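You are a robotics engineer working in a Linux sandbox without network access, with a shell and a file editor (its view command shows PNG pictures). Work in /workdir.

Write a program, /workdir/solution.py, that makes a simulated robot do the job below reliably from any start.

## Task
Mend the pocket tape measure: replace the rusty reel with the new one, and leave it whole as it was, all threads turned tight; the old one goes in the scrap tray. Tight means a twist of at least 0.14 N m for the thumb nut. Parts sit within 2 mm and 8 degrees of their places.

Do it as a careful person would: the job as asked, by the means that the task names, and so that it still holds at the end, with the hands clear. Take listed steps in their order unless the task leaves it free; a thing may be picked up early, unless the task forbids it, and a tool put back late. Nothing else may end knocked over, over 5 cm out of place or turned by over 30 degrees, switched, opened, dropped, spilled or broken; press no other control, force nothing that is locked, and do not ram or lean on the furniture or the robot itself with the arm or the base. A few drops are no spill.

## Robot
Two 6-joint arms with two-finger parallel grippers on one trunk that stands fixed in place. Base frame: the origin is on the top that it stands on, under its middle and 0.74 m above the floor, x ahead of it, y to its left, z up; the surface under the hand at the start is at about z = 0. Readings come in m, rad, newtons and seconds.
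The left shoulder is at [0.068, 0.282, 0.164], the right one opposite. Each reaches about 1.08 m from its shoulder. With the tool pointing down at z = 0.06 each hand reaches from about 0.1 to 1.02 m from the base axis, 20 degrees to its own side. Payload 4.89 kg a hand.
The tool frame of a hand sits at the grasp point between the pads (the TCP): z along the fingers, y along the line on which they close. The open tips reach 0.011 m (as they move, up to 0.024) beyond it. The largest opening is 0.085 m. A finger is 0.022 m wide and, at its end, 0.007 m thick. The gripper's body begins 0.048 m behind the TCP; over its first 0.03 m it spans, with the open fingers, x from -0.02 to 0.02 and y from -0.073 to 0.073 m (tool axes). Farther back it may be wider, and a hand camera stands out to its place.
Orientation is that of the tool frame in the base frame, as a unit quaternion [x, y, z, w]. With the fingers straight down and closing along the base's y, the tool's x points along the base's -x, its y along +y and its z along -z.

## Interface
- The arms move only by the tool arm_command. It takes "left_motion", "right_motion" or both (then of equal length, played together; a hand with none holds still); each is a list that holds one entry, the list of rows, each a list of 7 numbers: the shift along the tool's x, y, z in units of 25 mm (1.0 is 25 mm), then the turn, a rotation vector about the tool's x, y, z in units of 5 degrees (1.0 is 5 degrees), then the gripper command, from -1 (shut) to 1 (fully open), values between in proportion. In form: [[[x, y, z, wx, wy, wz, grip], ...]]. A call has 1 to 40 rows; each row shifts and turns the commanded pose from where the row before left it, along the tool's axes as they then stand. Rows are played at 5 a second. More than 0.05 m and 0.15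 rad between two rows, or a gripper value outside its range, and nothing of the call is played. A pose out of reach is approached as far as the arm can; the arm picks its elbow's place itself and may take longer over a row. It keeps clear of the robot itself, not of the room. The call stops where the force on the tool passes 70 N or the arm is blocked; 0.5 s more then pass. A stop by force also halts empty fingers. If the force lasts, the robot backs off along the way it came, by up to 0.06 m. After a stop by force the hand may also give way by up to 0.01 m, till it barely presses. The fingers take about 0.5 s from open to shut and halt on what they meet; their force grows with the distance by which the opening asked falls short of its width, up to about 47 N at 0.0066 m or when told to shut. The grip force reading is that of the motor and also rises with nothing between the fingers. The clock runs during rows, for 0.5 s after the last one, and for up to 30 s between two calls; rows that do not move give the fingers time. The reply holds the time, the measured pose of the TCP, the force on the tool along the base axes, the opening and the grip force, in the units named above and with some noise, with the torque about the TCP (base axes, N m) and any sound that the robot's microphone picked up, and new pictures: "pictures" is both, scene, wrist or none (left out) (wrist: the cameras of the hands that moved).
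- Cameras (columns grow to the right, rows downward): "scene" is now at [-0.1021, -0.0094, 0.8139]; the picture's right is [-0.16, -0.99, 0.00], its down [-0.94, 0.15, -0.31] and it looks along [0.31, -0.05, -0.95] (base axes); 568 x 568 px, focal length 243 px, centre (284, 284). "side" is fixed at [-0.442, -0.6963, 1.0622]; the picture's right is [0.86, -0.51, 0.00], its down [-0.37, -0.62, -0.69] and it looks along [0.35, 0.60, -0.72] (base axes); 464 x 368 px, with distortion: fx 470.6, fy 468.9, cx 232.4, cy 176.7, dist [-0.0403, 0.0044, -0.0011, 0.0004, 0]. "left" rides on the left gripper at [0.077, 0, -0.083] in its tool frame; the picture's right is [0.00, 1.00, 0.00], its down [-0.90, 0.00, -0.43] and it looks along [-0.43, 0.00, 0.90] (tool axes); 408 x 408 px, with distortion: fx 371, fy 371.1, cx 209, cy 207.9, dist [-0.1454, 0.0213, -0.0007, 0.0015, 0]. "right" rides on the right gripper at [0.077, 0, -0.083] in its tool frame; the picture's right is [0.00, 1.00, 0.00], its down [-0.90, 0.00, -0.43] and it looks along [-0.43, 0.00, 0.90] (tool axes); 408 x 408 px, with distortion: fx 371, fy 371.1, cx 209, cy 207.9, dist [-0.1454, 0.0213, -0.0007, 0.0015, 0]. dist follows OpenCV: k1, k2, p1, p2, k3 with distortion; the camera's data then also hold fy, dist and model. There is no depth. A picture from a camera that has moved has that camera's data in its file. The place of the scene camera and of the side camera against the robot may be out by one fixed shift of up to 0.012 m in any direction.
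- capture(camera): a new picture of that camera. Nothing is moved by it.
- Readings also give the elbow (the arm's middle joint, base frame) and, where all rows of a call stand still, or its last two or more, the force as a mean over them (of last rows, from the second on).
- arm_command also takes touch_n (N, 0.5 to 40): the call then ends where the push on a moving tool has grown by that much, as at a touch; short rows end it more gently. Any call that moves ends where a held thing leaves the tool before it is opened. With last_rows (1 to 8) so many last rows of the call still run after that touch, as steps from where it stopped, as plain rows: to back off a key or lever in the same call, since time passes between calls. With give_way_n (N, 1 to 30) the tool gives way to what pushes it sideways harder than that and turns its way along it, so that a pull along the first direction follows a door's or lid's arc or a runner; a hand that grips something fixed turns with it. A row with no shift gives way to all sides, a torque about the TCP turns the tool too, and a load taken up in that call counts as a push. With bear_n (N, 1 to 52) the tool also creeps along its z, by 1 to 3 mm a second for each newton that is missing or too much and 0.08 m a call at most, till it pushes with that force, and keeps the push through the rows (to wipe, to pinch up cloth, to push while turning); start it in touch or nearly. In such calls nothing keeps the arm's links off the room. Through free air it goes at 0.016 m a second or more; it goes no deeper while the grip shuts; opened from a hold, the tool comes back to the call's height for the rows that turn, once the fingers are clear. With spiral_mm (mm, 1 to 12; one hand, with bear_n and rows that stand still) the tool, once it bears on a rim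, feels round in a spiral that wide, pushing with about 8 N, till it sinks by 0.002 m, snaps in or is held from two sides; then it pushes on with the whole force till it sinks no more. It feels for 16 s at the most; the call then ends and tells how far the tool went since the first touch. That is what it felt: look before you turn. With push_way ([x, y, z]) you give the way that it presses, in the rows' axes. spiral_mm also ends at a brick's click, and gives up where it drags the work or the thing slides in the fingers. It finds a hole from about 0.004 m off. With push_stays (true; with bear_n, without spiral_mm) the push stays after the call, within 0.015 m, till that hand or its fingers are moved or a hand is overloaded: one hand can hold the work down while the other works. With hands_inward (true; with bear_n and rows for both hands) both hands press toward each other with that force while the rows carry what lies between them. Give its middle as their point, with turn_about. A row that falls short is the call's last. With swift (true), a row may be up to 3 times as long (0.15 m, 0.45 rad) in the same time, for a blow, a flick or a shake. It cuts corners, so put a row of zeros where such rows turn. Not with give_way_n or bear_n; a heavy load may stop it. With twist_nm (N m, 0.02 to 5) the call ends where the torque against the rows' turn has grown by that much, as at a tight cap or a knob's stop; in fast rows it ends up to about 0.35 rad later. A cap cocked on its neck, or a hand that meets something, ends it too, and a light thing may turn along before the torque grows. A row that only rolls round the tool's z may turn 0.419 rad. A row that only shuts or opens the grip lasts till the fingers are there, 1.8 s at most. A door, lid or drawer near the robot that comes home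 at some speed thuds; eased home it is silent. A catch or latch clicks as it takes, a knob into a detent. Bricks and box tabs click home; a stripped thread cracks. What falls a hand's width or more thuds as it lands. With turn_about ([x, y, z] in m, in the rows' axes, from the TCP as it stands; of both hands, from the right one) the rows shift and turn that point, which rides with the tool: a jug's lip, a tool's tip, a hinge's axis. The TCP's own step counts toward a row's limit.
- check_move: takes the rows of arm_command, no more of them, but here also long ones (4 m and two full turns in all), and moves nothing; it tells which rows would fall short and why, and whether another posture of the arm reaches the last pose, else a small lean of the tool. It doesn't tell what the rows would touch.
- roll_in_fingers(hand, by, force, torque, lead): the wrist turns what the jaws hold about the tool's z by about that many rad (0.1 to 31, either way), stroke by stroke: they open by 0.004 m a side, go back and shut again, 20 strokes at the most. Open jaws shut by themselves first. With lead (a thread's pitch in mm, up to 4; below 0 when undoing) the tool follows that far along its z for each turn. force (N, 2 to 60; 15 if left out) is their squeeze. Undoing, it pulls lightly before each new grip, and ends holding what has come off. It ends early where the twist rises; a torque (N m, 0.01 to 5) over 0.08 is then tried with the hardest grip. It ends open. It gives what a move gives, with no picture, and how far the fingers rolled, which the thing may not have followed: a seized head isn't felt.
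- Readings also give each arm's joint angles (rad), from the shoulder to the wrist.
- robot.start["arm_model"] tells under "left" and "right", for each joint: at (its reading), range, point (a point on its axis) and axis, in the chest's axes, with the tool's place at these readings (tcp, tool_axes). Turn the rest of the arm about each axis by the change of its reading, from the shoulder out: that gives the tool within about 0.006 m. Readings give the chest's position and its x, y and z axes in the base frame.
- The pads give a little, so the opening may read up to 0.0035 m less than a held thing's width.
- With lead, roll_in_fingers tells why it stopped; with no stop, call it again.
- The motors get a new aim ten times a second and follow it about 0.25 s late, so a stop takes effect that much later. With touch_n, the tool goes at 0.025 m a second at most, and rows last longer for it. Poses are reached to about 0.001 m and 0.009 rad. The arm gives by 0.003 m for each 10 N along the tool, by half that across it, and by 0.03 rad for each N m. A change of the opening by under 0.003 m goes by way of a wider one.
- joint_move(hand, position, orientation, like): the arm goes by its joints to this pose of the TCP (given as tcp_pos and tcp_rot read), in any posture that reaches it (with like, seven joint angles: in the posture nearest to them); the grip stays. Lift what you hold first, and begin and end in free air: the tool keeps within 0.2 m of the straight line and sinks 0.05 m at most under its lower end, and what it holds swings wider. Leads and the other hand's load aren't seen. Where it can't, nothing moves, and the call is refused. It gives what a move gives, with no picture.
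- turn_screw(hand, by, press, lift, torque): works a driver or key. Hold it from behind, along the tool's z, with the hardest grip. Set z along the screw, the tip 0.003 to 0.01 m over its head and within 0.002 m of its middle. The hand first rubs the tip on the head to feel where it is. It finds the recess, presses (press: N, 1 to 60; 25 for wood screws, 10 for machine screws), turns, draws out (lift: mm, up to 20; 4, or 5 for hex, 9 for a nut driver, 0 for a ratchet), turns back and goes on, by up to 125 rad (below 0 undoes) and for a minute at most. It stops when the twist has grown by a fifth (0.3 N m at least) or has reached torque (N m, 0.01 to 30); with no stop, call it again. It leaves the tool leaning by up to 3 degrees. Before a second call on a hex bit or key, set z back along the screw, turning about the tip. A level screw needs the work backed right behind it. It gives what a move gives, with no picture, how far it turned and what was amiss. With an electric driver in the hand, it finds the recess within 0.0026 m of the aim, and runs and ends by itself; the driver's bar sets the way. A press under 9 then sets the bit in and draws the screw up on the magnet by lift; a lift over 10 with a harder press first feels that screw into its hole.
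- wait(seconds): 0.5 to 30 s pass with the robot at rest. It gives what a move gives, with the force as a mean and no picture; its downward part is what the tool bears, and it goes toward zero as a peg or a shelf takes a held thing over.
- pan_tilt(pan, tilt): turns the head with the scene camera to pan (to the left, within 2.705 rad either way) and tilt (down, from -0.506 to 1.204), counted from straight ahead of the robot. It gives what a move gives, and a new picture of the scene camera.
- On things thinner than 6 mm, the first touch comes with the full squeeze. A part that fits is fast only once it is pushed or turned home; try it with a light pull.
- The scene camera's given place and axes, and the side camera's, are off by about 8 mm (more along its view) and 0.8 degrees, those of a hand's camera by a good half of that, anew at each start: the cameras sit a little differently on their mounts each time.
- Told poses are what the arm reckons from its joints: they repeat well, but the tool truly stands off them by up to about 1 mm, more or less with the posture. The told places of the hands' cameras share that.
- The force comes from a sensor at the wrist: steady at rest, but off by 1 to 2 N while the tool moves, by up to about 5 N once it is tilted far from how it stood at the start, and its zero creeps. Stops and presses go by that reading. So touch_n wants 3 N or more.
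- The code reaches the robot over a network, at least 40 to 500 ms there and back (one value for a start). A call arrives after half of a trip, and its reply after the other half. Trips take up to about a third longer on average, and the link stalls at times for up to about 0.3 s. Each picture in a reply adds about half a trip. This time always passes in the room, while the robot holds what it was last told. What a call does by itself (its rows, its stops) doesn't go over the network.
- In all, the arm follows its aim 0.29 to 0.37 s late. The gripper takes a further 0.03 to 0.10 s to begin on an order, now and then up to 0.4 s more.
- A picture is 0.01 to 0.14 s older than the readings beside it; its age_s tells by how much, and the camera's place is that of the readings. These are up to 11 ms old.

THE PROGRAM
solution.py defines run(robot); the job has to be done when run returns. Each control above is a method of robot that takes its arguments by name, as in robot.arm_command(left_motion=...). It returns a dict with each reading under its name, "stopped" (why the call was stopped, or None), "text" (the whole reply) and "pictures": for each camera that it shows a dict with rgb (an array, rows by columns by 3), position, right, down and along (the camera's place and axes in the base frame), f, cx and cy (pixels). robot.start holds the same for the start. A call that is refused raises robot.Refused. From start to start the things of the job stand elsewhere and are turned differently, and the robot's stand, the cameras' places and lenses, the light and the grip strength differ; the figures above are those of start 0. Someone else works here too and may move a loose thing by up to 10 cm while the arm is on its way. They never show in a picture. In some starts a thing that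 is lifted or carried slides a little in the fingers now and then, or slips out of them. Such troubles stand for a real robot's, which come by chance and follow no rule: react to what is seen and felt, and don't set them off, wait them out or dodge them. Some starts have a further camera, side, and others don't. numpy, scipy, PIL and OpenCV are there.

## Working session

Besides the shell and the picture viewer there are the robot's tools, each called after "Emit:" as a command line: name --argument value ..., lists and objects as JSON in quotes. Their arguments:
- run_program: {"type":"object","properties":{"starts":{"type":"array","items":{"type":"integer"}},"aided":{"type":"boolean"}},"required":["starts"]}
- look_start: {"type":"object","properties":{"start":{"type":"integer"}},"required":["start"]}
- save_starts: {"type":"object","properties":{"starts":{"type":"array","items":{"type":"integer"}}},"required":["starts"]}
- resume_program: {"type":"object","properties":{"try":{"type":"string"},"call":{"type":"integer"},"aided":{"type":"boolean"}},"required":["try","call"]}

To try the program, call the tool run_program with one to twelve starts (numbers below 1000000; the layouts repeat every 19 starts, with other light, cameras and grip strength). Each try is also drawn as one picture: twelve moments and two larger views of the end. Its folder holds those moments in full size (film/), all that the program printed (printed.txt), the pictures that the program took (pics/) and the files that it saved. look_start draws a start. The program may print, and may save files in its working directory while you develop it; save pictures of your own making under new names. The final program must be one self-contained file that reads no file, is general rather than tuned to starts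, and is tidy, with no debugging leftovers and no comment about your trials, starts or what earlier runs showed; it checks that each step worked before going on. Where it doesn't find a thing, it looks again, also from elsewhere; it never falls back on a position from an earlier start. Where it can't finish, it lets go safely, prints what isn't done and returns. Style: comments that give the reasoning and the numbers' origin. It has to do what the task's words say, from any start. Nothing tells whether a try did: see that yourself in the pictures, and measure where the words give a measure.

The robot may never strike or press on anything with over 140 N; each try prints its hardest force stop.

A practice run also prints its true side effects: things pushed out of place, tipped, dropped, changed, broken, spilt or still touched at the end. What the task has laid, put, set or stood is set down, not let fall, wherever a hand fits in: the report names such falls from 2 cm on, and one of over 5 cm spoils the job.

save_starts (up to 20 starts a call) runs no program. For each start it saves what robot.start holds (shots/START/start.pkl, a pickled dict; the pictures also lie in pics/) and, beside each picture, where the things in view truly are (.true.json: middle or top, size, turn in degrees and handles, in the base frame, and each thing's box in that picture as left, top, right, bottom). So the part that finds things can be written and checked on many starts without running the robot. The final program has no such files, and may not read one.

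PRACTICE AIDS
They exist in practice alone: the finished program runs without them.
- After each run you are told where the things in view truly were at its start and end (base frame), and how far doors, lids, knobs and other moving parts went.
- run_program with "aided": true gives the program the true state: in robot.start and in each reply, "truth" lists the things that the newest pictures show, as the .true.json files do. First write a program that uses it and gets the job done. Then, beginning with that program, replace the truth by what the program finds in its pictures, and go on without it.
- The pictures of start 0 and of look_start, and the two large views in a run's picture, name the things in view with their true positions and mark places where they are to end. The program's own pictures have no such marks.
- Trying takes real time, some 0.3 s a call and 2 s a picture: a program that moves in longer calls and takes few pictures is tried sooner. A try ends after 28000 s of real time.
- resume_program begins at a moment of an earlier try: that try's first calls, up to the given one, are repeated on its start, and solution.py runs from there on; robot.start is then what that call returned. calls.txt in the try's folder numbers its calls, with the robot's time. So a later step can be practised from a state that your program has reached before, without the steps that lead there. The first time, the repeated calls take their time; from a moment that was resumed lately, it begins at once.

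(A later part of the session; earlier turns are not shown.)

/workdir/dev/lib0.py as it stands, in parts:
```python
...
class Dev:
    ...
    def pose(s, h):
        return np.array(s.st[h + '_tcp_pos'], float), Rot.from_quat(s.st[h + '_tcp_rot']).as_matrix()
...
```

View /tmp/m.png

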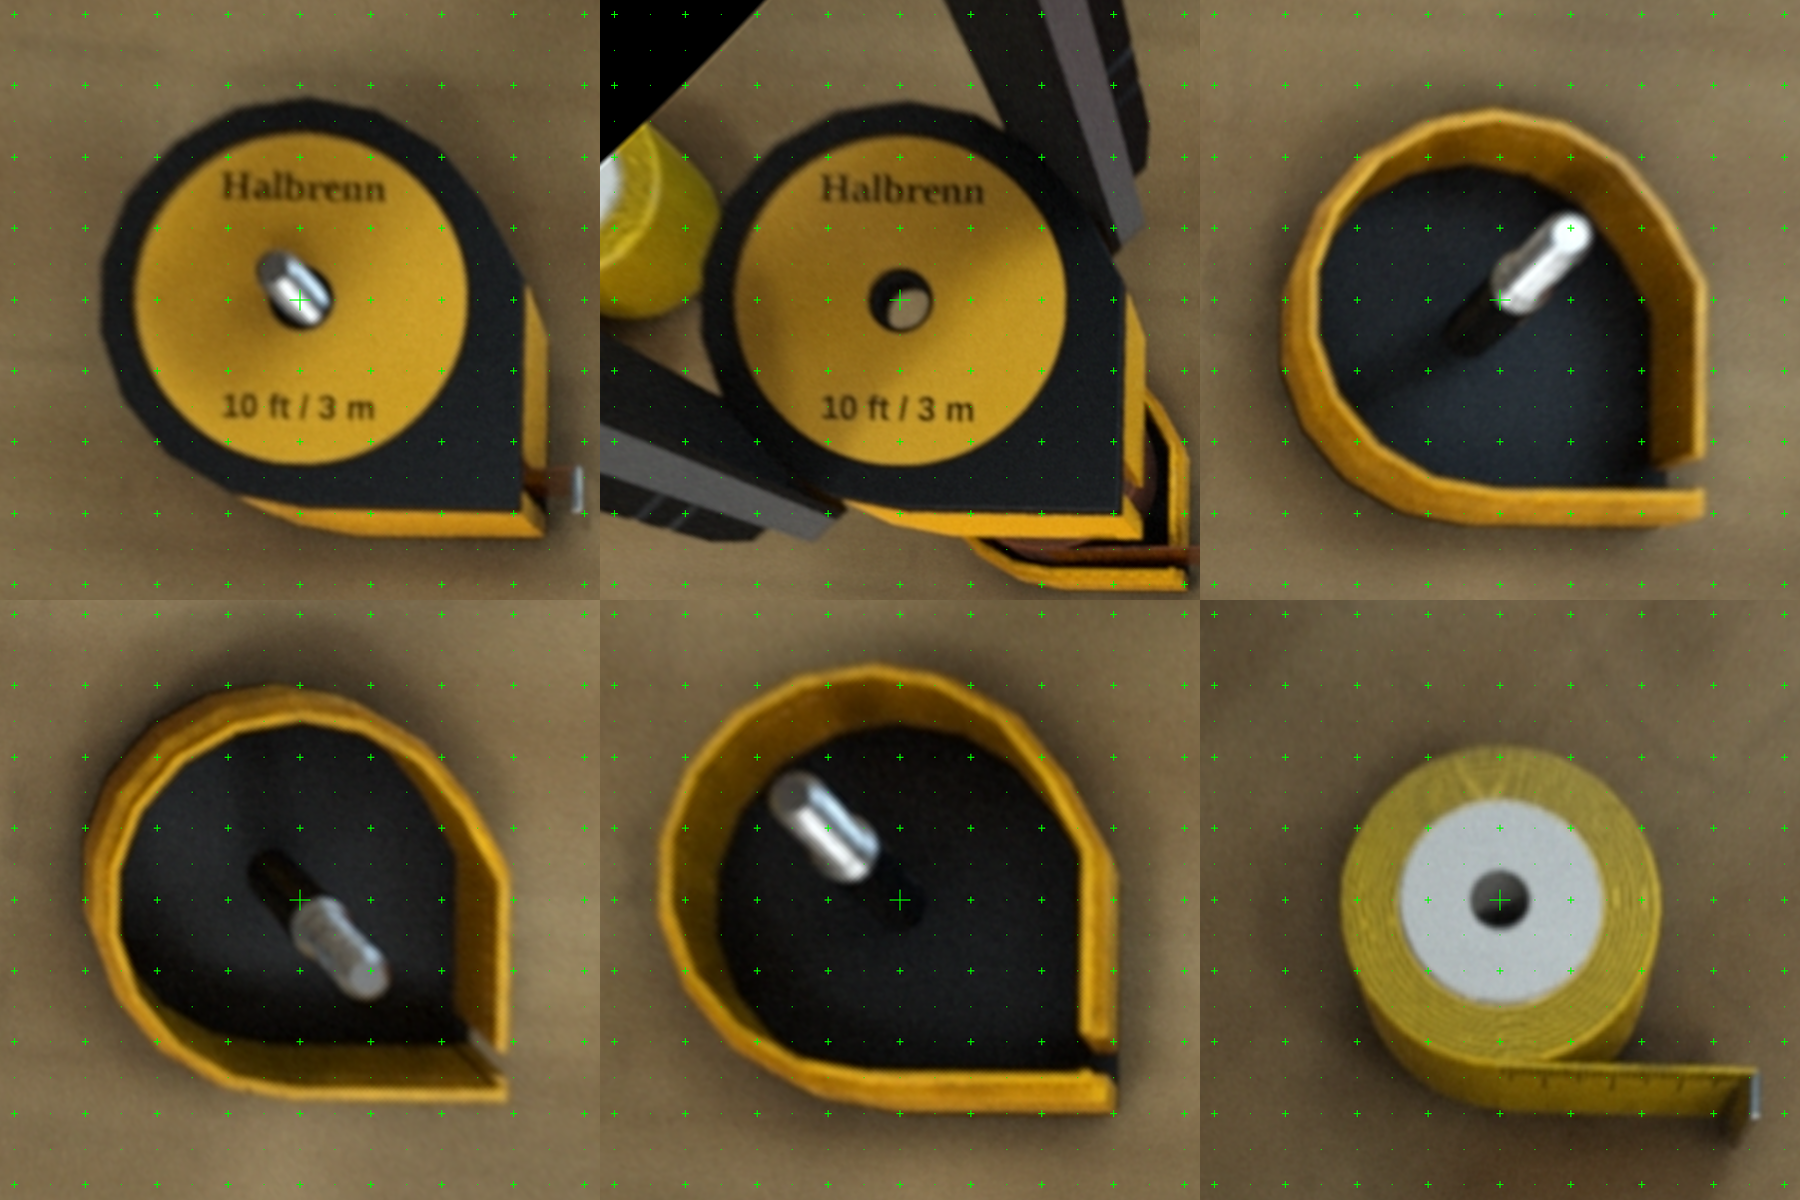

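```bash
mkdir -p /workdir/src; cd /workdir/src; cat > a_head.py <<'E'
"""Replace the rusty reel of a pocket tape measure."""
import cv2
import numpy as np
from scipy.ndimage import map_coordinates
from scipy.optimize import least_squares
from scipy.spatial.transform import Rotation

UP = np.array([0.0, 0.0, 1.0])
rad = np.radians


class Trouble(Exception):
    """A step did not work. The caller may try it again or give up."""


def wrap(angle):
    return (angle + np.pi) % (2 * np.pi) - np.pi


def unit(angle):
    return np.stack([np.cos(angle), np.sin(angle), np.zeros_like(angle)], -1)


def spin(angle):
    return Rotation.from_rotvec(angle * UP).as_matrix()


def pointing_down(yaw):
    """Tool axes with the fingers straight down and the camera's side (tool x) toward yaw."""
    x = unit(np.asarray(yaw, float))
    return np.stack([x, np.cross(x, UP), np.broadcast_to(-UP, x.shape)], -1)


E
cat > b_arm.py <<'E'
# --------------------------------------------------------------------------------------
# Arms. A state is (x, y, z, yaw) of a TCP that points down; yaw is not wrapped, so that it
# also tells on which side of its range the last joint stands.
# --------------------------------------------------------------------------------------

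# Link lengths and offsets, read from robot.start["arm_model"].
SHOULDER_Z, UPPER_ARM, FOREARM = 0.164, 0.425, 0.392
UPPER_OFFSET, WRIST_OFFSET, WRIST_1, WRIST_2, WRIST_TO_TCP = 0.138, 0.134, 0.127, 0.1, 0.242
ROLL_LIMIT, ELBOW_LIMITS = 2.92, (0.3, 2.8)     # a little inside the joints' ranges
FULL_OPENING = 0.085
GIVE = 0.0003                                   # m for each N along the tool

# The camera mast as capsules (end, end, radius with a margin), measured in the scene pictures:
# the leaning pole, the round foot and the two long edges of the plate between them.
MAST = [((0, 0, 0.11), (-0.12, 0, 0.8), 0.026), ((0, 0, 0), (0, 0, 0.02), 0.056),
        ((0.058, 0.013, 0.1), (-0.1, 0.013, 0.1), 0.014),
        ((0.058, -0.013, 0.1), (-0.1, -0.013, 0.1), 0.014)]
# check_move refuses poses that bring links closer than about these distances.
OWN_MARGIN, OTHER_MARGIN = 0.031, 0.023
# The leaflet leans back from its foot: half its width, half its depth and its height.
LEAFLET = np.array([0.21, 0.0965, 0.265])
LEAFLET_MARGIN = 0.012
TRAVEL_Z = 0.34                                 # fingertips pass over the leaflet
HOVER_Z = 0.075                                 # fingertips pass over everything else


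def tip_reach(width):
    """How far the fingertips stand out beyond the TCP: they advance on an arc as they shut."""
    return 0.0247 - 0.0137 * (width / FULL_OPENING) ** 2.4


def segment_distance(points, a, b):
    along = b - a
    t = ((points - a) * along).sum(-1) / ((along * along).sum(-1) + 1e-12)
    return np.linalg.norm(points - a - np.clip(t, 0, 1)[..., None] * along, axis=-1)


def leaflet_distance(points, pose):
    """Distance from the wedge that the leaflet fills. Its y axis points away from its face."""
    x, y, z = np.moveaxis((points - [pose[0], pose[1], 0]) @ spin(pose[2]), -1, 0)
    half_width, half_depth, height = LEAFLET
    slope = np.arctan2(height, 2 * half_depth - 0.01)
    face = z * np.cos(slope) - (y + half_depth) * np.sin(slope)
    return np.max([face, abs(x) - half_width, y - half_depth, z - height], 0)


class Hand:
    """One arm: where it is, what it may touch, and how it gets somewhere."""

    def __init__(self, robot, name, readings):
        self.robot, self.name, self.readings = robot, name, readings
        self.side = 1 if name == "left" else -1
        self.base = np.array(robot.start["arm_model"][name]["point"][0][:2])
        self.other = None
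        self.fixtures = list(MAST)
        self.leaflet = None
        self.camera_fix = None          # the camera's true place on its mount, once known
        self.load = 0.0                 # radius of what is carried
        self.opening = self.width       # the opening last asked for
        self.aim, self.aim_axes = self.position, self.axes

    # ---- readings
    def reading(self, key):
        return np.array(self.readings[f"{self.name}_{key}"], float)

    @property
    def position(self):
        return self.reading("tcp_pos")

    @property
    def axes(self):
        return Rotation.from_quat(self.reading("tcp_rot")).as_matrix()

    @property
    def width(self):
        return float(self.reading("width"))

    @property
    def push(self):
        return self.reading("wrist_force")[2]

    def unwrapped_yaw(self, axes):
        joints = self.reading("joint angles")
        near = np.pi + self.side * (joints[6] - joints[0])
        return near + wrap(np.arctan2(axes[1, 0], axes[0, 0]) - near)

    @property
    def state(self):
        """The commanded state."""
        return np.r_[self.aim, self.unwrapped_yaw(self.aim_axes)]

    # ---- geometry
    def pan(self, wrist_xy):
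        reach = np.asarray(wrist_xy)[..., :2] - self.base
        sideways = np.arcsin(np.minimum(WRIST_OFFSET / np.linalg.norm(reach, axis=-1), 1))
        return np.arctan2(reach[..., 1], reach[..., 0]) + self.side * sideways

    def yaws(self, xy, step=rad(5)):
        """All yaws that the last joint allows above xy."""
        return self.pan(xy) + np.pi + np.arange(-ROLL_LIMIT + 0.03, ROLL_LIMIT, step)

    def links(self, states, width):
        """The arm as capsules (end, end, radius) in the elbow-up posture, and its elbow angle."""
        tcp, axes = states[:, :3], pointing_down(states[:, 3])
        pan = self.pan(tcp)
        out = unit(pan)
        inward = self.side * np.cross(out, UP)
        wrist3 = tcp + WRIST_TO_TCP * UP
        wrist2 = wrist3 - WRIST_2 * out
        wrist1 = wrist2 - WRIST_1 * inward
        shoulder = np.r_[self.base, SHOULDER_Z] + 0 * tcp
        ahead, above = ((wrist1 - shoulder) * out).sum(1), wrist1[:, 2] - SHOULDER_Z
        cosine = (ahead ** 2 + above ** 2 - UPPER_ARM ** 2 - FOREARM ** 2) / (2 * UPPER_ARM * FOREARM)
        bend = np.arccos(np.clip(cosine, -1, 1))
        lift = np.arctan2(ahead, above) - np.arctan2(FOREARM * np.sin(bend), UPPER_ARM + FOREARM * np.cos(bend))
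        elbow = shoulder + UPPER_ARM * (np.sin(lift)[:, None] * out + np.cos(lift)[:, None] * UP)

        def tool(*point):
            return tcp + axes @ np.array(point)

        pad, knuckle = width / 2 + 0.005, 0.037 + width / 7
        capsules = [
            (shoulder - SHOULDER_Z * UP, shoulder - 0.12 * UP, 0.076),
            (shoulder - 0.1 * UP, shoulder + 0.02 * UP, 0.06),
            (shoulder + 0.04 * inward, shoulder + 0.158 * inward, 0.06),
            (shoulder + UPPER_OFFSET * inward, elbow + UPPER_OFFSET * inward, 0.052),
            (elbow + 0.02 * inward, elbow + 0.15 * inward, 0.057),
            (elbow, wrist1, 0.04),
            (wrist1 - 0.02 * inward, wrist2, 0.042),
            (wrist2 - 0.02 * out, wrist3, 0.042),
            (tool(0, 0, -0.262), tool(0, 0, -0.115), 0.04),
            (tool(0, -0.03, -0.095), tool(0, 0.03, -0.095), 0.028),
            (tool(0, -knuckle, -0.064), tool(0, knuckle, -0.064), 0.022),
            (tool(0.04, 0, -0.12), tool(0.082, 0, -0.095), 0.022),
            (tool(0, pad, 0.01), tool(0, knuckle, -0.055), 0.013),
            (tool(0, -pad, 0.01), tool(0, -knuckle, -0.055), 0.013)]
        if self.load:
            capsules.append((tool(0, 0, 0.024), tool(0, 0, 0.024), self.load))
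        return capsules, bend

    def capsules_now(self):
        capsules, _ = self.links(self.state[None], self.width)
        return [(a[0], b[0], r) for a, b, r in capsules]

    def clearance(self, states, width=None, other_state=None):
        """Room to spare (m, margins deducted) at each state; below zero it must not be used."""
        states = np.atleast_2d(states)
        capsules, bend = self.links(states, self.width if width is None else width)
        centres, radii = [], []
        for a, b, r in capsules[2:]:
            count = int(np.linalg.norm(b[0] - a[0]) / max(0.9 * r, 0.015)) + 2
            centres.append(a[:, None] + np.linspace(0, 1, count)[:, None] * (b - a)[:, None])
            radii.append(np.full(count, r))
        first_wrist = sum(map(len, radii[:4]))
        centres, radii = np.concatenate(centres, 1), np.concatenate(radii)

        other, _ = self.other.links((self.other.state if other_state is None else other_state)[None], FULL_OPENING)
        obstacles = self.fixtures + [(a[0], b[0], r + OTHER_MARGIN) for a, b, r in other]
        room = [(segment_distance(centres, np.array(a), np.array(b)) - radii - r).min(1) for a, b, r in obstacles]
        for a, b, r in capsules[:4]:
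            gap = segment_distance(centres[:, first_wrist:], a[:, None], b[:, None]) - radii[first_wrist:]
            room.append(gap.min(1) - r - OWN_MARGIN)
        if self.leaflet is not None:
            room.append((leaflet_distance(centres, self.leaflet) - radii).min(1) - LEAFLET_MARGIN)
        roll = states[:, 3] - np.pi - self.pan(states)
        # Joint limits count as 0.2 m for each radian.
        room += [0.2 * (ROLL_LIMIT - abs(roll)), 0.2 * (bend - ELBOW_LIMITS[0]), 0.2 * (ELBOW_LIMITS[1] - bend)]
        return np.min(room, 0)

    def column_clearance(self, xy, yaws, low, high, width, other_state=None):
        """For each yaw, the least clearance on the way straight down over xy."""
        yaws = np.atleast_1d(yaws)
        heights = np.linspace(low, high, 4)
        states = np.array([[xy[0], xy[1], z, yaw] for yaw in yaws for z in heights])
        return self.clearance(states, width, other_state).reshape(len(yaws), -1).min(1)

    # ---- planning
    def plan(self, goal, floor):
        """Waypoints to goal that keep clear and stay above floor (two random trees, then shortcuts)."""
        start, scale = self.state, np.array([1, 1, 1, 0.1])
        width = max(self.width, self.opening)
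        # An end that is a little too close to something must still be left or reached.
        need = min(0, *self.clearance([start, goal], width)) - 0.001

        def free(a, b):
            count = int(np.linalg.norm((b - a) * scale) / 0.012) + 2
            return self.clearance(np.linspace(a, b, count), width).min() >= need

        if free(start, goal):
            return [goal]
        random = np.random.default_rng(0)
        trees = [[[start]], [[goal]]]           # each node is kept as its path from the root
        for turn in range(1500):
            spread = 0.05 + turn / 1000
            low, high = np.minimum(start, goal), np.maximum(start, goal)
            sample = random.uniform(low - spread / scale, high + spread / scale)
            # The room is only known to be empty over the table, short of the wall.
            sample[0] = np.clip(sample[0], min(low[0], -0.1), max(high[0], 0.42))
            sample[1] = np.clip(sample[1], -0.95, 0.95)
            sample[2] = np.clip(sample[2], floor, max(high[2], floor + turn / 1000))
            joined = []
            for tree in trees:
                path = min(tree, key=lambda p: np.linalg.norm((p[-1] - sample) * scale))
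                if self.clearance(sample, width)[0] >= need and free(path[-1], sample):
                    tree.append(path + [sample])
                    joined.append(path)
            if len(joined) == 2:
                path = joined[0] + [sample] + joined[1][::-1]
                short, at = [], 0
                while at < len(path) - 1:
                    at = next(k for k in range(len(path) - 1, at, -1) if k == at + 1 or free(path[at], path[k]))
                    short.append(path[at])
                return short
        raise Trouble(f"no clear way for the {self.name} hand")

    # ---- moving
    def call(self, rows, **options):
        """Play rows, 40 to a call. Returns why it stopped, or None."""
        for first in range(0, len(rows), 40):
            reply = self.robot.arm_command(**{self.name + "_motion": [rows[first:first + 40]]}, **options)
            self.readings.update(reply)
            if reply["stopped"]:
                return reply["stopped"]
        return None

    def row(self, shift=(0, 0, 0), turn=(0, 0, 0)):
        """One row for a shift in the base frame and a turn about the tool's axes; the aim follows it."""
        row = np.r_[self.aim_axes.T @ np.array(shift, float) / 0.025, np.degrees(turn) / 5,
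                    np.clip(2 * self.opening / FULL_OPENING - 1, -1, 1)]
        self.aim = self.aim + shift
        self.aim_axes = self.aim_axes @ Rotation.from_rotvec(turn).as_matrix()
        return row.tolist()

    def line(self, goal, step=0.045):
        """Rows straight to a state, within the limits of 0.05 m and 0.15 rad a row."""
        change = np.asarray(goal, float) - self.state
        count = int(max(np.linalg.norm(change[:3]) / step, abs(change[3]) / 0.135)) + 1
        rows = []
        for state in np.linspace(self.state, goal, count + 1)[1:]:
            turn = Rotation.from_matrix(self.aim_axes.T @ pointing_down(state[3])).as_rotvec()
            rows.append(self.row(state[:3] - self.aim, turn))
        return rows

    def roll(self, angle, step=0.41, rise=0.0):
        """Rows that turn the hand about the vertical (counter-clockwise from above)."""
        count = int(abs(angle) / step) + 1
        return [self.row((0, 0, rise / count), (0, 0, -angle / count)) for _ in range(count)]

    def still(self, count=1):
        return [self.row() for _ in range(count)]

    def run(self, rows, **options):
        """Play rows, and keep the aim true where the robot ended the call or crept by itself."""
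        stopped = self.call(rows, **options)
        if stopped and "measured one" in stopped:
            self.aim, self.aim_axes = self.position, self.axes
        elif stopped and "touch_n" not in options:
            self.aim, self.aim_axes = self.position, self.axes
        elif stopped or "bear_n" in options:
            self.aim = np.r_[self.aim[:2], self.position[2] - GIVE * max(self.push, 0)]
        return stopped

    def travel(self, goal, floor=HOVER_Z, step=0.045):
        """Go to a state by a clear way, rising to floor before moving sideways."""
        goal = np.array(goal, float)
        for _ in range(3):
            rows = []
            if self.state[2] < floor - 0.001:
                rows += self.line([*self.state[:2], floor, self.state[3]], step=0.02)
            for waypoint in self.plan(np.r_[goal[:2], max(goal[2], floor), goal[3]], floor):
                rows += self.line(waypoint, step)
            if goal[2] < floor:
                rows += self.line(goal, step=0.02)
            stopped = self.run(rows + self.still())
            if np.linalg.norm(self.position - goal[:3]) < 0.004 and not stopped:
                return
            self.aim, self.aim_axes = self.position, self.axes
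            if stopped and self.load:
                break
        raise Trouble(f"the {self.name} hand did not arrive ({stopped})")

    def fingers(self, opening):
        """A lone row for the grip lasts until the fingers are there."""
        self.opening = opening
        self.run(self.still())

    def park_state(self):
        """Swung out and back with the upper arm upright, which frees all the table between the arms."""
        pan = self.side * rad(130)
        xy = self.base + (0.43 * unit(pan) + WRIST_OFFSET * self.side * np.cross(unit(pan), UP))[:2]
        return np.r_[xy, 0.5, pan + np.pi]

    def rise(self, z):
        if self.state[2] < z:
            self.run(self.line([*self.state[:2], z, self.state[3]]))

    def park(self):
        if np.linalg.norm(self.state[:3] - self.park_state()[:3]) > 0.02:
            self.travel(self.park_state(), floor=min(self.state[2], TRAVEL_Z))


def make_hands(robot):
    readings = dict(robot.start)
    left, right = Hand(robot, "left", readings), Hand(robot, "right", readings)
    left.other, right.other = right, left
    for name, picture in robot.start["pictures"].items():
        if name not in ("left", "right"):
            for hand in (left, right):
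                hand.fixtures.append((picture["position"], picture["position"], 0.07))
    return left, right


E
cat > ../dev/proxy.py <<'E'
import pickle, time, traceback
class Proxy:
    """Development only: records every call and reply."""
    def __init__(s, robot):
        s._r = robot; s.start = robot.start; s.Refused = robot.Refused; s.log = [('start', {}, robot.start)]; s.truth = {}; s.clock = 0
        s._take(robot.start)
    def _take(s, rep):
        s.clock = rep.get('clock', s.clock)
        for t in rep.get('truth') or []:
            if 'centre' in t: s.truth[t['name']] = t
    def __getattr__(s, name):
        def f(**kw):
            rep = getattr(s._r, name)(**kw); s.log.append((name, kw, rep)); s._take(rep); return rep
        return f
    def save(s): pickle.dump(s.log, open('log.pkl', 'wb'))
_run = run
def run(robot):
    global PROXY
    PROXY = Proxy(robot)
    try: _run(PROXY)
    except BaseException: traceback.print_exc(); print(traceback.format_exc())
    finally: PROXY.save()
E
cat > /tmp/reach.py <<'E'
import pickle,json,glob,time
exec(open('/workdir/src/a_head.py').read()+open('/workdir/src/b_arm.py').read())
class R: pass
for i in range(19):
    r=R(); r.start=pickle.load(open(f'/workdir/shots/{i}/start.pkl','rb'))
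    th={}
    for f in glob.glob(f'/workdir/shots/{i}/pics/*.true.json'):
        for t in json.load(open(f))['things']: th[t['name']]=t
    H=make_hands(r); out=f'{i:2d} '
    l=th.get('pocket tape measure leaflet')
    for h in H:
        if l: h.leaflet=np.r_[l['centre'][:2],rad(l['yaw'])]
    for n,lo,w in(('thumb nut',.05,.034),('tape measure cover',.035,.072),('new reel',.035,.06),('scrap tray',.04,.06)):
        c=th[n].get('centre',th[n].get('top')); out+=f' | {n[-5:]} '
        for h in H:
            y=h.yaws(c[:2]); cl=h.column_clearance(c,y,lo,.085,w,h.other.park_state()); out+=f'{h.name[0]}{(cl>0).sum()*5:3d} '
    t=time.time()
    for h in H:
        h.leaflet=None; h.aim[2]=max(h.aim[2],TRAVEL_Z)
    p=H[0].plan(H[0].park_state(),TRAVEL_Z)
    print(out,len(p),'%.1f'%(time.time()-t),np.round(p,2).tolist())
E
python3 /tmp/reach.py
```

```text
 0  | b nut l135 r135  | cover l100 r100  |  reel l  0 r335  |  tray l335 r  0  1 0.0 [[-0.11, 0.84, 0.5, 5.41]]
 1  | b nut l335 r335  | cover l335 r335  |  reel l335 r335  |  tray l335 r335  1 0.0 [[-0.11, 0.84, 0.5, 5.41]]
 2  | b nut l335 r335  | cover l335 r335  |  reel l  0 r170  |  tray l  0 r335  1 0.0 [[-0.11, 0.84, 0.5, 5.41]]
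 3  | b nut l245 r265  | cover l165 r190  |  reel l  0 r290  |  tray l  0 r335  1 0.0 [[-0.11, 0.84, 0.5, 5.41]]
 4  | b nut l335 r335  | cover l335 r335  |  reel l335 r335  |  tray l335 r  0  1 0.0 [[-0.11, 0.84, 0.5, 5.41]]
 5  | b nut l335 r335  | cover l235 r230  |  reel l335 r335  |  tray l335 r335  1 0.0 [[-0.11, 0.84, 0.5, 5.41]]
 6  | b nut l335 r335  | cover l335 r335  |  reel l335 r335  |  tray l335 r335  1 0.0 [[-0.11, 0.84, 0.5, 5.41]]
 7  | b nut l335 r  0  | cover l335 r  0  |  reel l335 r335  |  tray l335 r335  1 0.0 [[-0.11, 0.84, 0.5, 5.41]]
 8  | b nut l335 r335  | cover l335 r335  |  reel l  0 r285  |  tray l215 r195  1 0.0 [[-0.11, 0.84, 0.5, 5.41]]
 9  | b nut l335 r335  | cover l335 r335  |  reel l335 r335  |  tray l335 r335  1 0.0 [[-0.11, 0.84, 0.5, 5.41]]
10  | b nut l335 r335  | cover l295 r295  |  reel l335 r335  |  tray l335 r335  1 0.0 [[-0.11, 0.84, 0.5, 5.41]]
11  | b nut l335 r335  | cover l335 r335  |  reel l  0 r 70  |  tray l335 r  0  1 0.0 [[-0.11, 0.84, 0.5, 5.41]]
12  | b nut l335 r335  | cover l300 r300  |  reel l335 r335  |  tray l335 r335  1 0.0 [[-0.11, 0.84, 0.5, 5.41]]
13  | b nut l300 r  0  | cover l240 r  0  |  reel l335 r335  |  tray l  0 r335  1 0.0 [[-0.11, 0.84, 0.5, 5.41]]
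14  | b nut l335 r335  | cover l335 r335  |  reel l335 r335  |  tray l335 r335  1 0.0 [[-0.11, 0.84, 0.5, 5.41]]
15  | b nut l335 r335  | cover l335 r335  |  reel l  0 r335  |  tray l335 r335  1 0.0 [[-0.11, 0.84, 0.5, 5.41]]
16  | b nut l125 r130  | cover l100 r105  |  reel l335 r  0  |  tray l335 r  0  1 0.0 [[-0.11, 0.84, 0.5, 5.41]]
17  | b nut l170 r180  | cover l125 r120  |  reel l335 r335  |  tray l335 r  0  1 0.0 [[-0.11, 0.84, 0.5, 5.41]]
18  | b nut l290 r290  | cover l205 r190  |  reel l335 r335  |  tray l335 r335  1 0.0 [[-0.11, 0.84, 0.5, 5.41]]
```

```bash
cd /workdir; ls -la . src dev runs; cat src/a_head.py
```

```text
.:
total 40
drwxr-xr-x  8 agent agent 4096 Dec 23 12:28 .
drwxr-xr-x 22 root  root  4096 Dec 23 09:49 ..
drwxr-xr-x  2 agent agent 4096 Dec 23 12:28 dev
drwxr-xr-x  2 agent agent 4096 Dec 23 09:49 pics
drwxr-xr-x 12 agent agent 4096 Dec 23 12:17 runs
drwxr-xr-x 21 agent agent 4096 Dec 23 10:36 shots
-rw-r--r--  1 agent agent 4578 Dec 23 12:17 solution.py
drwxr-xr-x  2 agent agent 4096 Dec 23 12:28 src
drwxr-xr-x  3 agent agent 4096 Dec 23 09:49 start0

dev:
total 56
drwxr-xr-x 2 agent agent 4096 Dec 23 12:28 .
drwxr-xr-x 8 agent agent 4096 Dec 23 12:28 ..
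-rw-r--r-- 1 agent agent  917 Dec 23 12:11 cam0.py
-rw-r--r-- 1 agent agent  999 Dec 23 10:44 e1.py
-rw-r--r-- 1 agent agent 1091 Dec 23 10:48 e2.py
-rw-r--r-- 1 agent agent 1643 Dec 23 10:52 e3.py
-rw-r--r-- 1 agent agent 1118 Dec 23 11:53 e4.py
-rw-r--r-- 1 agent agent  650 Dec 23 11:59 e5.py
-rw-r--r-- 1 agent agent 1681 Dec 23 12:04 e6.py
-rw-r--r-- 1 agent agent 1813 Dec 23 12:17 e7.py
-rw-r--r-- 1 agent agent 2487 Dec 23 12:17 kin0.py
-rw-r--r-- 1 agent agent 2765 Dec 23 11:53 lib0.py
-rw-r--r-- 1 agent agent  703 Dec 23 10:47 mont.py
-rw-r--r-- 1 agent agent  879 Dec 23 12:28 proxy.py

runs:
total 48
drwxr-xr-x 12 agent agent 4096 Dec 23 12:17 .
drwxr-xr-x  8 agent agent 4096 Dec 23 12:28 ..
drwxr-xr-x  3 agent agent 4096 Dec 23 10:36 002_start1
drwxr-xr-x  4 agent agent 4096 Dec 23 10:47 003_start4
drwxr-xr-x  4 agent agent 4096 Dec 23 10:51 004_start4
drwxr-xr-x  4 agent agent 4096 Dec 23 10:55 005_start4
drwxr-xr-x  4 agent agent 4096 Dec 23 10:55 005_start9
drwxr-xr-x  4 agent agent 4096 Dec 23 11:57 006_start4
drwxr-xr-x  4 agent agent 4096 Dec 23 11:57 006_start9
drwxr-xr-x  4 agent agent 4096 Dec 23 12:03 007_start9
drwxr-xr-x  4 agent agent 4096 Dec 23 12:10 008_start9
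drwxr-xr-x  4 agent agent 4096 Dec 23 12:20 009_start9

src:
total 28
drwxr-xr-x 2 agent agent  4096 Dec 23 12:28 .
drwxr-xr-x 8 agent agent  4096 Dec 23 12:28 ..
-rw-r--r-- 1 agent agent   837 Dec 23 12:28 a_head.py
-rw-r--r-- 1 agent agent 15208 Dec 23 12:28 b_arm.py
"""Replace the rusty reel of a pocket tape measure."""
import cv2
import numpy as np
from scipy.ndimage import map_coordinates
from scipy.optimize import least_squares
from scipy.spatial.transform import Rotation

UP = np.array([0.0, 0.0, 1.0])
rad = np.radians


class Trouble(Exception):
    """A step did not work. The caller may try it again or give up."""


def wrap(angle):
    return (angle + np.pi) % (2 * np.pi) - np.pi


def unit(angle):
    return np.stack([np.cos(angle), np.sin(angle), np.zeros_like(angle)], -1)


def spin(angle):
    return Rotation.from_rotvec(angle * UP).as_matrix()


def pointing_down(yaw):
    """Tool axes with the fingers straight down and the camera's side (tool x) toward yaw."""
    x = unit(np.asarray(yaw, float))
    return np.stack([x, np.cross(x, UP), np.broadcast_to(-UP, x.shape)], -1)
```

```bash
cd /workdir; cat src/b_arm.py
```

```text
# --------------------------------------------------------------------------------------
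# Arms. A state is (x, y, z, yaw) of a TCP that points down; yaw is not wrapped, so that it
# also tells on which side of its range the last joint stands.
# --------------------------------------------------------------------------------------

# Link lengths and offsets, read from robot.start["arm_model"].
SHOULDER_Z, UPPER_ARM, FOREARM = 0.164, 0.425, 0.392
UPPER_OFFSET, WRIST_OFFSET, WRIST_1, WRIST_2, WRIST_TO_TCP = 0.138, 0.134, 0.127, 0.1, 0.242
ROLL_LIMIT, ELBOW_LIMITS = 2.92, (0.3, 2.8)     # a little inside the joints' ranges
FULL_OPENING = 0.085
GIVE = 0.0003                                   # m for each N along the tool

# The camera mast as capsules (end, end, radius with a margin), measured in the scene pictures:
# the leaning pole, the round foot and the two long edges of the plate between them.
MAST = [((0, 0, 0.11), (-0.12, 0, 0.8), 0.026), ((0, 0, 0), (0, 0, 0.02), 0.056),
        ((0.058, 0.013, 0.1), (-0.1, 0.013, 0.1), 0.014),
        ((0.058, -0.013, 0.1), (-0.1, -0.013, 0.1), 0.014)]
# check_move refuses poses that bring links closer than about these distances.
OWN_MARGIN, OTHER_MARGIN = 0.031, 0.023
# The leaflet leans back from its foot: half its width, half its depth and its height.
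LEAFLET = np.array([0.21, 0.0965, 0.265])
LEAFLET_MARGIN = 0.012
TRAVEL_Z = 0.34                                 # fingertips pass over the leaflet
HOVER_Z = 0.075                                 # fingertips pass over everything else


def tip_reach(width):
    """How far the fingertips stand out beyond the TCP: they advance on an arc as they shut."""
    return 0.0247 - 0.0137 * (width / FULL_OPENING) ** 2.4


def segment_distance(points, a, b):
    along = b - a
    t = ((points - a) * along).sum(-1) / ((along * along).sum(-1) + 1e-12)
    return np.linalg.norm(points - a - np.clip(t, 0, 1)[..., None] * along, axis=-1)


def leaflet_distance(points, pose):
    """Distance from the wedge that the leaflet fills. Its y axis points away from its face."""
    x, y, z = np.moveaxis((points - [pose[0], pose[1], 0]) @ spin(pose[2]), -1, 0)
    half_width, half_depth, height = LEAFLET
    slope = np.arctan2(height, 2 * half_depth - 0.01)
    face = z * np.cos(slope) - (y + half_depth) * np.sin(slope)
    return np.max([face, abs(x) - half_width, y - half_depth, z - height], 0)


class Hand:
    """One arm: where it is, what it may touch, and how it gets somewhere."""

    def __init__(self, robot, name, readings):
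        self.robot, self.name, self.readings = robot, name, readings
        self.side = 1 if name == "left" else -1
        self.base = np.array(robot.start["arm_model"][name]["point"][0][:2])
        self.other = None
        self.fixtures = list(MAST)
        self.leaflet = None
        self.camera_fix = None          # the camera's true place on its mount, once known
        self.load = 0.0                 # radius of what is carried
        self.opening = self.width       # the opening last asked for
        self.aim, self.aim_axes = self.position, self.axes

    # ---- readings
    def reading(self, key):
        return np.array(self.readings[f"{self.name}_{key}"], float)

    @property
    def position(self):
        return self.reading("tcp_pos")

    @property
    def axes(self):
        return Rotation.from_quat(self.reading("tcp_rot")).as_matrix()

    @property
    def width(self):
        return float(self.reading("width"))

    @property
    def push(self):
        return self.reading("wrist_force")[2]

    def unwrapped_yaw(self, axes):
        joints = self.reading("joint angles")
        near = np.pi + self.side * (joints[6] - joints[0])
        return near + wrap(np.arctan2(axes[1, 0], axes[0, 0]) - near)

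    @property
    def state(self):
        """The commanded state."""
        return np.r_[self.aim, self.unwrapped_yaw(self.aim_axes)]

    # ---- geometry
    def pan(self, wrist_xy):
        reach = np.asarray(wrist_xy)[..., :2] - self.base
        sideways = np.arcsin(np.minimum(WRIST_OFFSET / np.linalg.norm(reach, axis=-1), 1))
        return np.arctan2(reach[..., 1], reach[..., 0]) + self.side * sideways

    def yaws(self, xy, step=rad(5)):
        """All yaws that the last joint allows above xy."""
        return self.pan(xy) + np.pi + np.arange(-ROLL_LIMIT + 0.03, ROLL_LIMIT, step)

    def links(self, states, width):
        """The arm as capsules (end, end, radius) in the elbow-up posture, and its elbow angle."""
        tcp, axes = states[:, :3], pointing_down(states[:, 3])
        pan = self.pan(tcp)
        out = unit(pan)
        inward = self.side * np.cross(out, UP)
        wrist3 = tcp + WRIST_TO_TCP * UP
        wrist2 = wrist3 - WRIST_2 * out
        wrist1 = wrist2 - WRIST_1 * inward
        shoulder = np.r_[self.base, SHOULDER_Z] + 0 * tcp
        ahead, above = ((wrist1 - shoulder) * out).sum(1), wrist1[:, 2] - SHOULDER_Z
        cosine = (ahead ** 2 + above ** 2 - UPPER_ARM ** 2 - FOREARM ** 2) / (2 * UPPER_ARM * FOREARM)
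        bend = np.arccos(np.clip(cosine, -1, 1))
        lift = np.arctan2(ahead, above) - np.arctan2(FOREARM * np.sin(bend), UPPER_ARM + FOREARM * np.cos(bend))
        elbow = shoulder + UPPER_ARM * (np.sin(lift)[:, None] * out + np.cos(lift)[:, None] * UP)

        def tool(*point):
            return tcp + axes @ np.array(point)

        pad, knuckle = width / 2 + 0.005, 0.037 + width / 7
        capsules = [
            (shoulder - SHOULDER_Z * UP, shoulder - 0.12 * UP, 0.076),
            (shoulder - 0.1 * UP, shoulder + 0.02 * UP, 0.06),
            (shoulder + 0.04 * inward, shoulder + 0.158 * inward, 0.06),
            (shoulder + UPPER_OFFSET * inward, elbow + UPPER_OFFSET * inward, 0.052),
            (elbow + 0.02 * inward, elbow + 0.15 * inward, 0.057),
            (elbow, wrist1, 0.04),
            (wrist1 - 0.02 * inward, wrist2, 0.042),
            (wrist2 - 0.02 * out, wrist3, 0.042),
            (tool(0, 0, -0.262), tool(0, 0, -0.115), 0.04),
            (tool(0, -0.03, -0.095), tool(0, 0.03, -0.095), 0.028),
            (tool(0, -knuckle, -0.064), tool(0, knuckle, -0.064), 0.022),
            (tool(0.04, 0, -0.12), tool(0.082, 0, -0.095), 0.022),
            (tool(0, pad, 0.01), tool(0, knuckle, -0.055), 0.013),
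            (tool(0, -pad, 0.01), tool(0, -knuckle, -0.055), 0.013)]
        if self.load:
            capsules.append((tool(0, 0, 0.024), tool(0, 0, 0.024), self.load))
        return capsules, bend

    def capsules_now(self):
        capsules, _ = self.links(self.state[None], self.width)
        return [(a[0], b[0], r) for a, b, r in capsules]

    def clearance(self, states, width=None, other_state=None):
        """Room to spare (m, margins deducted) at each state; below zero it must not be used."""
        states = np.atleast_2d(states)
        capsules, bend = self.links(states, self.width if width is None else width)
        centres, radii = [], []
        for a, b, r in capsules[2:]:
            count = int(np.linalg.norm(b[0] - a[0]) / max(0.9 * r, 0.015)) + 2
            centres.append(a[:, None] + np.linspace(0, 1, count)[:, None] * (b - a)[:, None])
            radii.append(np.full(count, r))
        first_wrist = sum(map(len, radii[:4]))
        centres, radii = np.concatenate(centres, 1), np.concatenate(radii)

        other, _ = self.other.links((self.other.state if other_state is None else other_state)[None], FULL_OPENING)
        obstacles = self.fixtures + [(a[0], b[0], r + OTHER_MARGIN) for a, b, r in other]
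        room = [(segment_distance(centres, np.array(a), np.array(b)) - radii - r).min(1) for a, b, r in obstacles]
        for a, b, r in capsules[:4]:
            gap = segment_distance(centres[:, first_wrist:], a[:, None], b[:, None]) - radii[first_wrist:]
            room.append(gap.min(1) - r - OWN_MARGIN)
        if self.leaflet is not None:
            room.append((leaflet_distance(centres, self.leaflet) - radii).min(1) - LEAFLET_MARGIN)
        roll = states[:, 3] - np.pi - self.pan(states)
        # Joint limits count as 0.2 m for each radian.
        room += [0.2 * (ROLL_LIMIT - abs(roll)), 0.2 * (bend - ELBOW_LIMITS[0]), 0.2 * (ELBOW_LIMITS[1] - bend)]
        return np.min(room, 0)

    def column_clearance(self, xy, yaws, low, high, width, other_state=None):
        """For each yaw, the least clearance on the way straight down over xy."""
        yaws = np.atleast_1d(yaws)
        heights = np.linspace(low, high, 4)
        states = np.array([[xy[0], xy[1], z, yaw] for yaw in yaws for z in heights])
        return self.clearance(states, width, other_state).reshape(len(yaws), -1).min(1)

    # ---- planning
    def plan(self, goal, floor):
        """Waypoints to goal that keep clear and stay above floor (two random trees, then shortcuts)."""
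        start, scale = self.state, np.array([1, 1, 1, 0.1])
        width = max(self.width, self.opening)
        # An end that is a little too close to something must still be left or reached.
        need = min(0, *self.clearance([start, goal], width)) - 0.001

        def free(a, b):
            count = int(np.linalg.norm((b - a) * scale) / 0.012) + 2
            return self.clearance(np.linspace(a, b, count), width).min() >= need

        if free(start, goal):
            return [goal]
        random = np.random.default_rng(0)
        trees = [[[start]], [[goal]]]           # each node is kept as its path from the root
        for turn in range(1500):
            spread = 0.05 + turn / 1000
            low, high = np.minimum(start, goal), np.maximum(start, goal)
            sample = random.uniform(low - spread / scale, high + spread / scale)
            # The room is only known to be empty over the table, short of the wall.
            sample[0] = np.clip(sample[0], min(low[0], -0.1), max(high[0], 0.42))
            sample[1] = np.clip(sample[1], -0.95, 0.95)
            sample[2] = np.clip(sample[2], floor, max(high[2], floor + turn / 1000))
            joined = []
            for tree in trees:
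                path = min(tree, key=lambda p: np.linalg.norm((p[-1] - sample) * scale))
                if self.clearance(sample, width)[0] >= need and free(path[-1], sample):
                    tree.append(path + [sample])
                    joined.append(path)
            if len(joined) == 2:
                path = joined[0] + [sample] + joined[1][::-1]
                short, at = [], 0
                while at < len(path) - 1:
                    at = next(k for k in range(len(path) - 1, at, -1) if k == at + 1 or free(path[at], path[k]))
                    short.append(path[at])
                return short
        raise Trouble(f"no clear way for the {self.name} hand")

    # ---- moving
    def call(self, rows, **options):
        """Play rows, 40 to a call. Returns why it stopped, or None."""
        for first in range(0, len(rows), 40):
            reply = self.robot.arm_command(**{self.name + "_motion": [rows[first:first + 40]]}, **options)
            self.readings.update(reply)
            if reply["stopped"]:
                return reply["stopped"]
        return None

    def row(self, shift=(0, 0, 0), turn=(0, 0, 0)):
        """One row for a shift in the base frame and a turn about the tool's axes; the aim follows it."""
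        row = np.r_[self.aim_axes.T @ np.array(shift, float) / 0.025, np.degrees(turn) / 5,
                    np.clip(2 * self.opening / FULL_OPENING - 1, -1, 1)]
        self.aim = self.aim + shift
        self.aim_axes = self.aim_axes @ Rotation.from_rotvec(turn).as_matrix()
        return row.tolist()

    def line(self, goal, step=0.045):
        """Rows straight to a state, within the limits of 0.05 m and 0.15 rad a row."""
        change = np.asarray(goal, float) - self.state
        count = int(max(np.linalg.norm(change[:3]) / step, abs(change[3]) / 0.135)) + 1
        rows = []
        for state in np.linspace(self.state, goal, count + 1)[1:]:
            turn = Rotation.from_matrix(self.aim_axes.T @ pointing_down(state[3])).as_rotvec()
            rows.append(self.row(state[:3] - self.aim, turn))
        return rows

    def roll(self, angle, step=0.41, rise=0.0):
        """Rows that turn the hand about the vertical (counter-clockwise from above)."""
        count = int(abs(angle) / step) + 1
        return [self.row((0, 0, rise / count), (0, 0, -angle / count)) for _ in range(count)]

    def still(self, count=1):
        return [self.row() for _ in range(count)]

    def run(self, rows, **options):
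        """Play rows, and keep the aim true where the robot ended the call or crept by itself."""
        stopped = self.call(rows, **options)
        if stopped and "measured one" in stopped:
            self.aim, self.aim_axes = self.position, self.axes
        elif stopped and "touch_n" not in options:
            self.aim, self.aim_axes = self.position, self.axes
        elif stopped or "bear_n" in options:
            self.aim = np.r_[self.aim[:2], self.position[2] - GIVE * max(self.push, 0)]
        return stopped

    def travel(self, goal, floor=HOVER_Z, step=0.045):
        """Go to a state by a clear way, rising to floor before moving sideways."""
        goal = np.array(goal, float)
        for _ in range(3):
            rows = []
            if self.state[2] < floor - 0.001:
                rows += self.line([*self.state[:2], floor, self.state[3]], step=0.02)
            for waypoint in self.plan(np.r_[goal[:2], max(goal[2], floor), goal[3]], floor):
                rows += self.line(waypoint, step)
            if goal[2] < floor:
                rows += self.line(goal, step=0.02)
            stopped = self.run(rows + self.still())
            if np.linalg.norm(self.position - goal[:3]) < 0.004 and not stopped:
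                return
            self.aim, self.aim_axes = self.position, self.axes
            if stopped and self.load:
                break
        raise Trouble(f"the {self.name} hand did not arrive ({stopped})")

    def fingers(self, opening):
        """A lone row for the grip lasts until the fingers are there."""
        self.opening = opening
        self.run(self.still())

    def park_state(self):
        """Swung out and back with the upper arm upright, which frees all the table between the arms."""
        pan = self.side * rad(130)
        xy = self.base + (0.43 * unit(pan) + WRIST_OFFSET * self.side * np.cross(unit(pan), UP))[:2]
        return np.r_[xy, 0.5, pan + np.pi]

    def rise(self, z):
        if self.state[2] < z:
            self.run(self.line([*self.state[:2], z, self.state[3]]))

    def park(self):
        if np.linalg.norm(self.state[:3] - self.park_state()[:3]) > 0.02:
            self.travel(self.park_state(), floor=min(self.state[2], TRAVEL_Z))


def make_hands(robot):
    readings = dict(robot.start)
    left, right = Hand(robot, "left", readings), Hand(robot, "right", readings)
    left.other, right.other = right, left
    for name, picture in robot.start["pictures"].items():
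        if name not in ("left", "right"):
            for hand in (left, right):
                hand.fixtures.append((picture["position"], picture["position"], 0.07))
    return left, right
```

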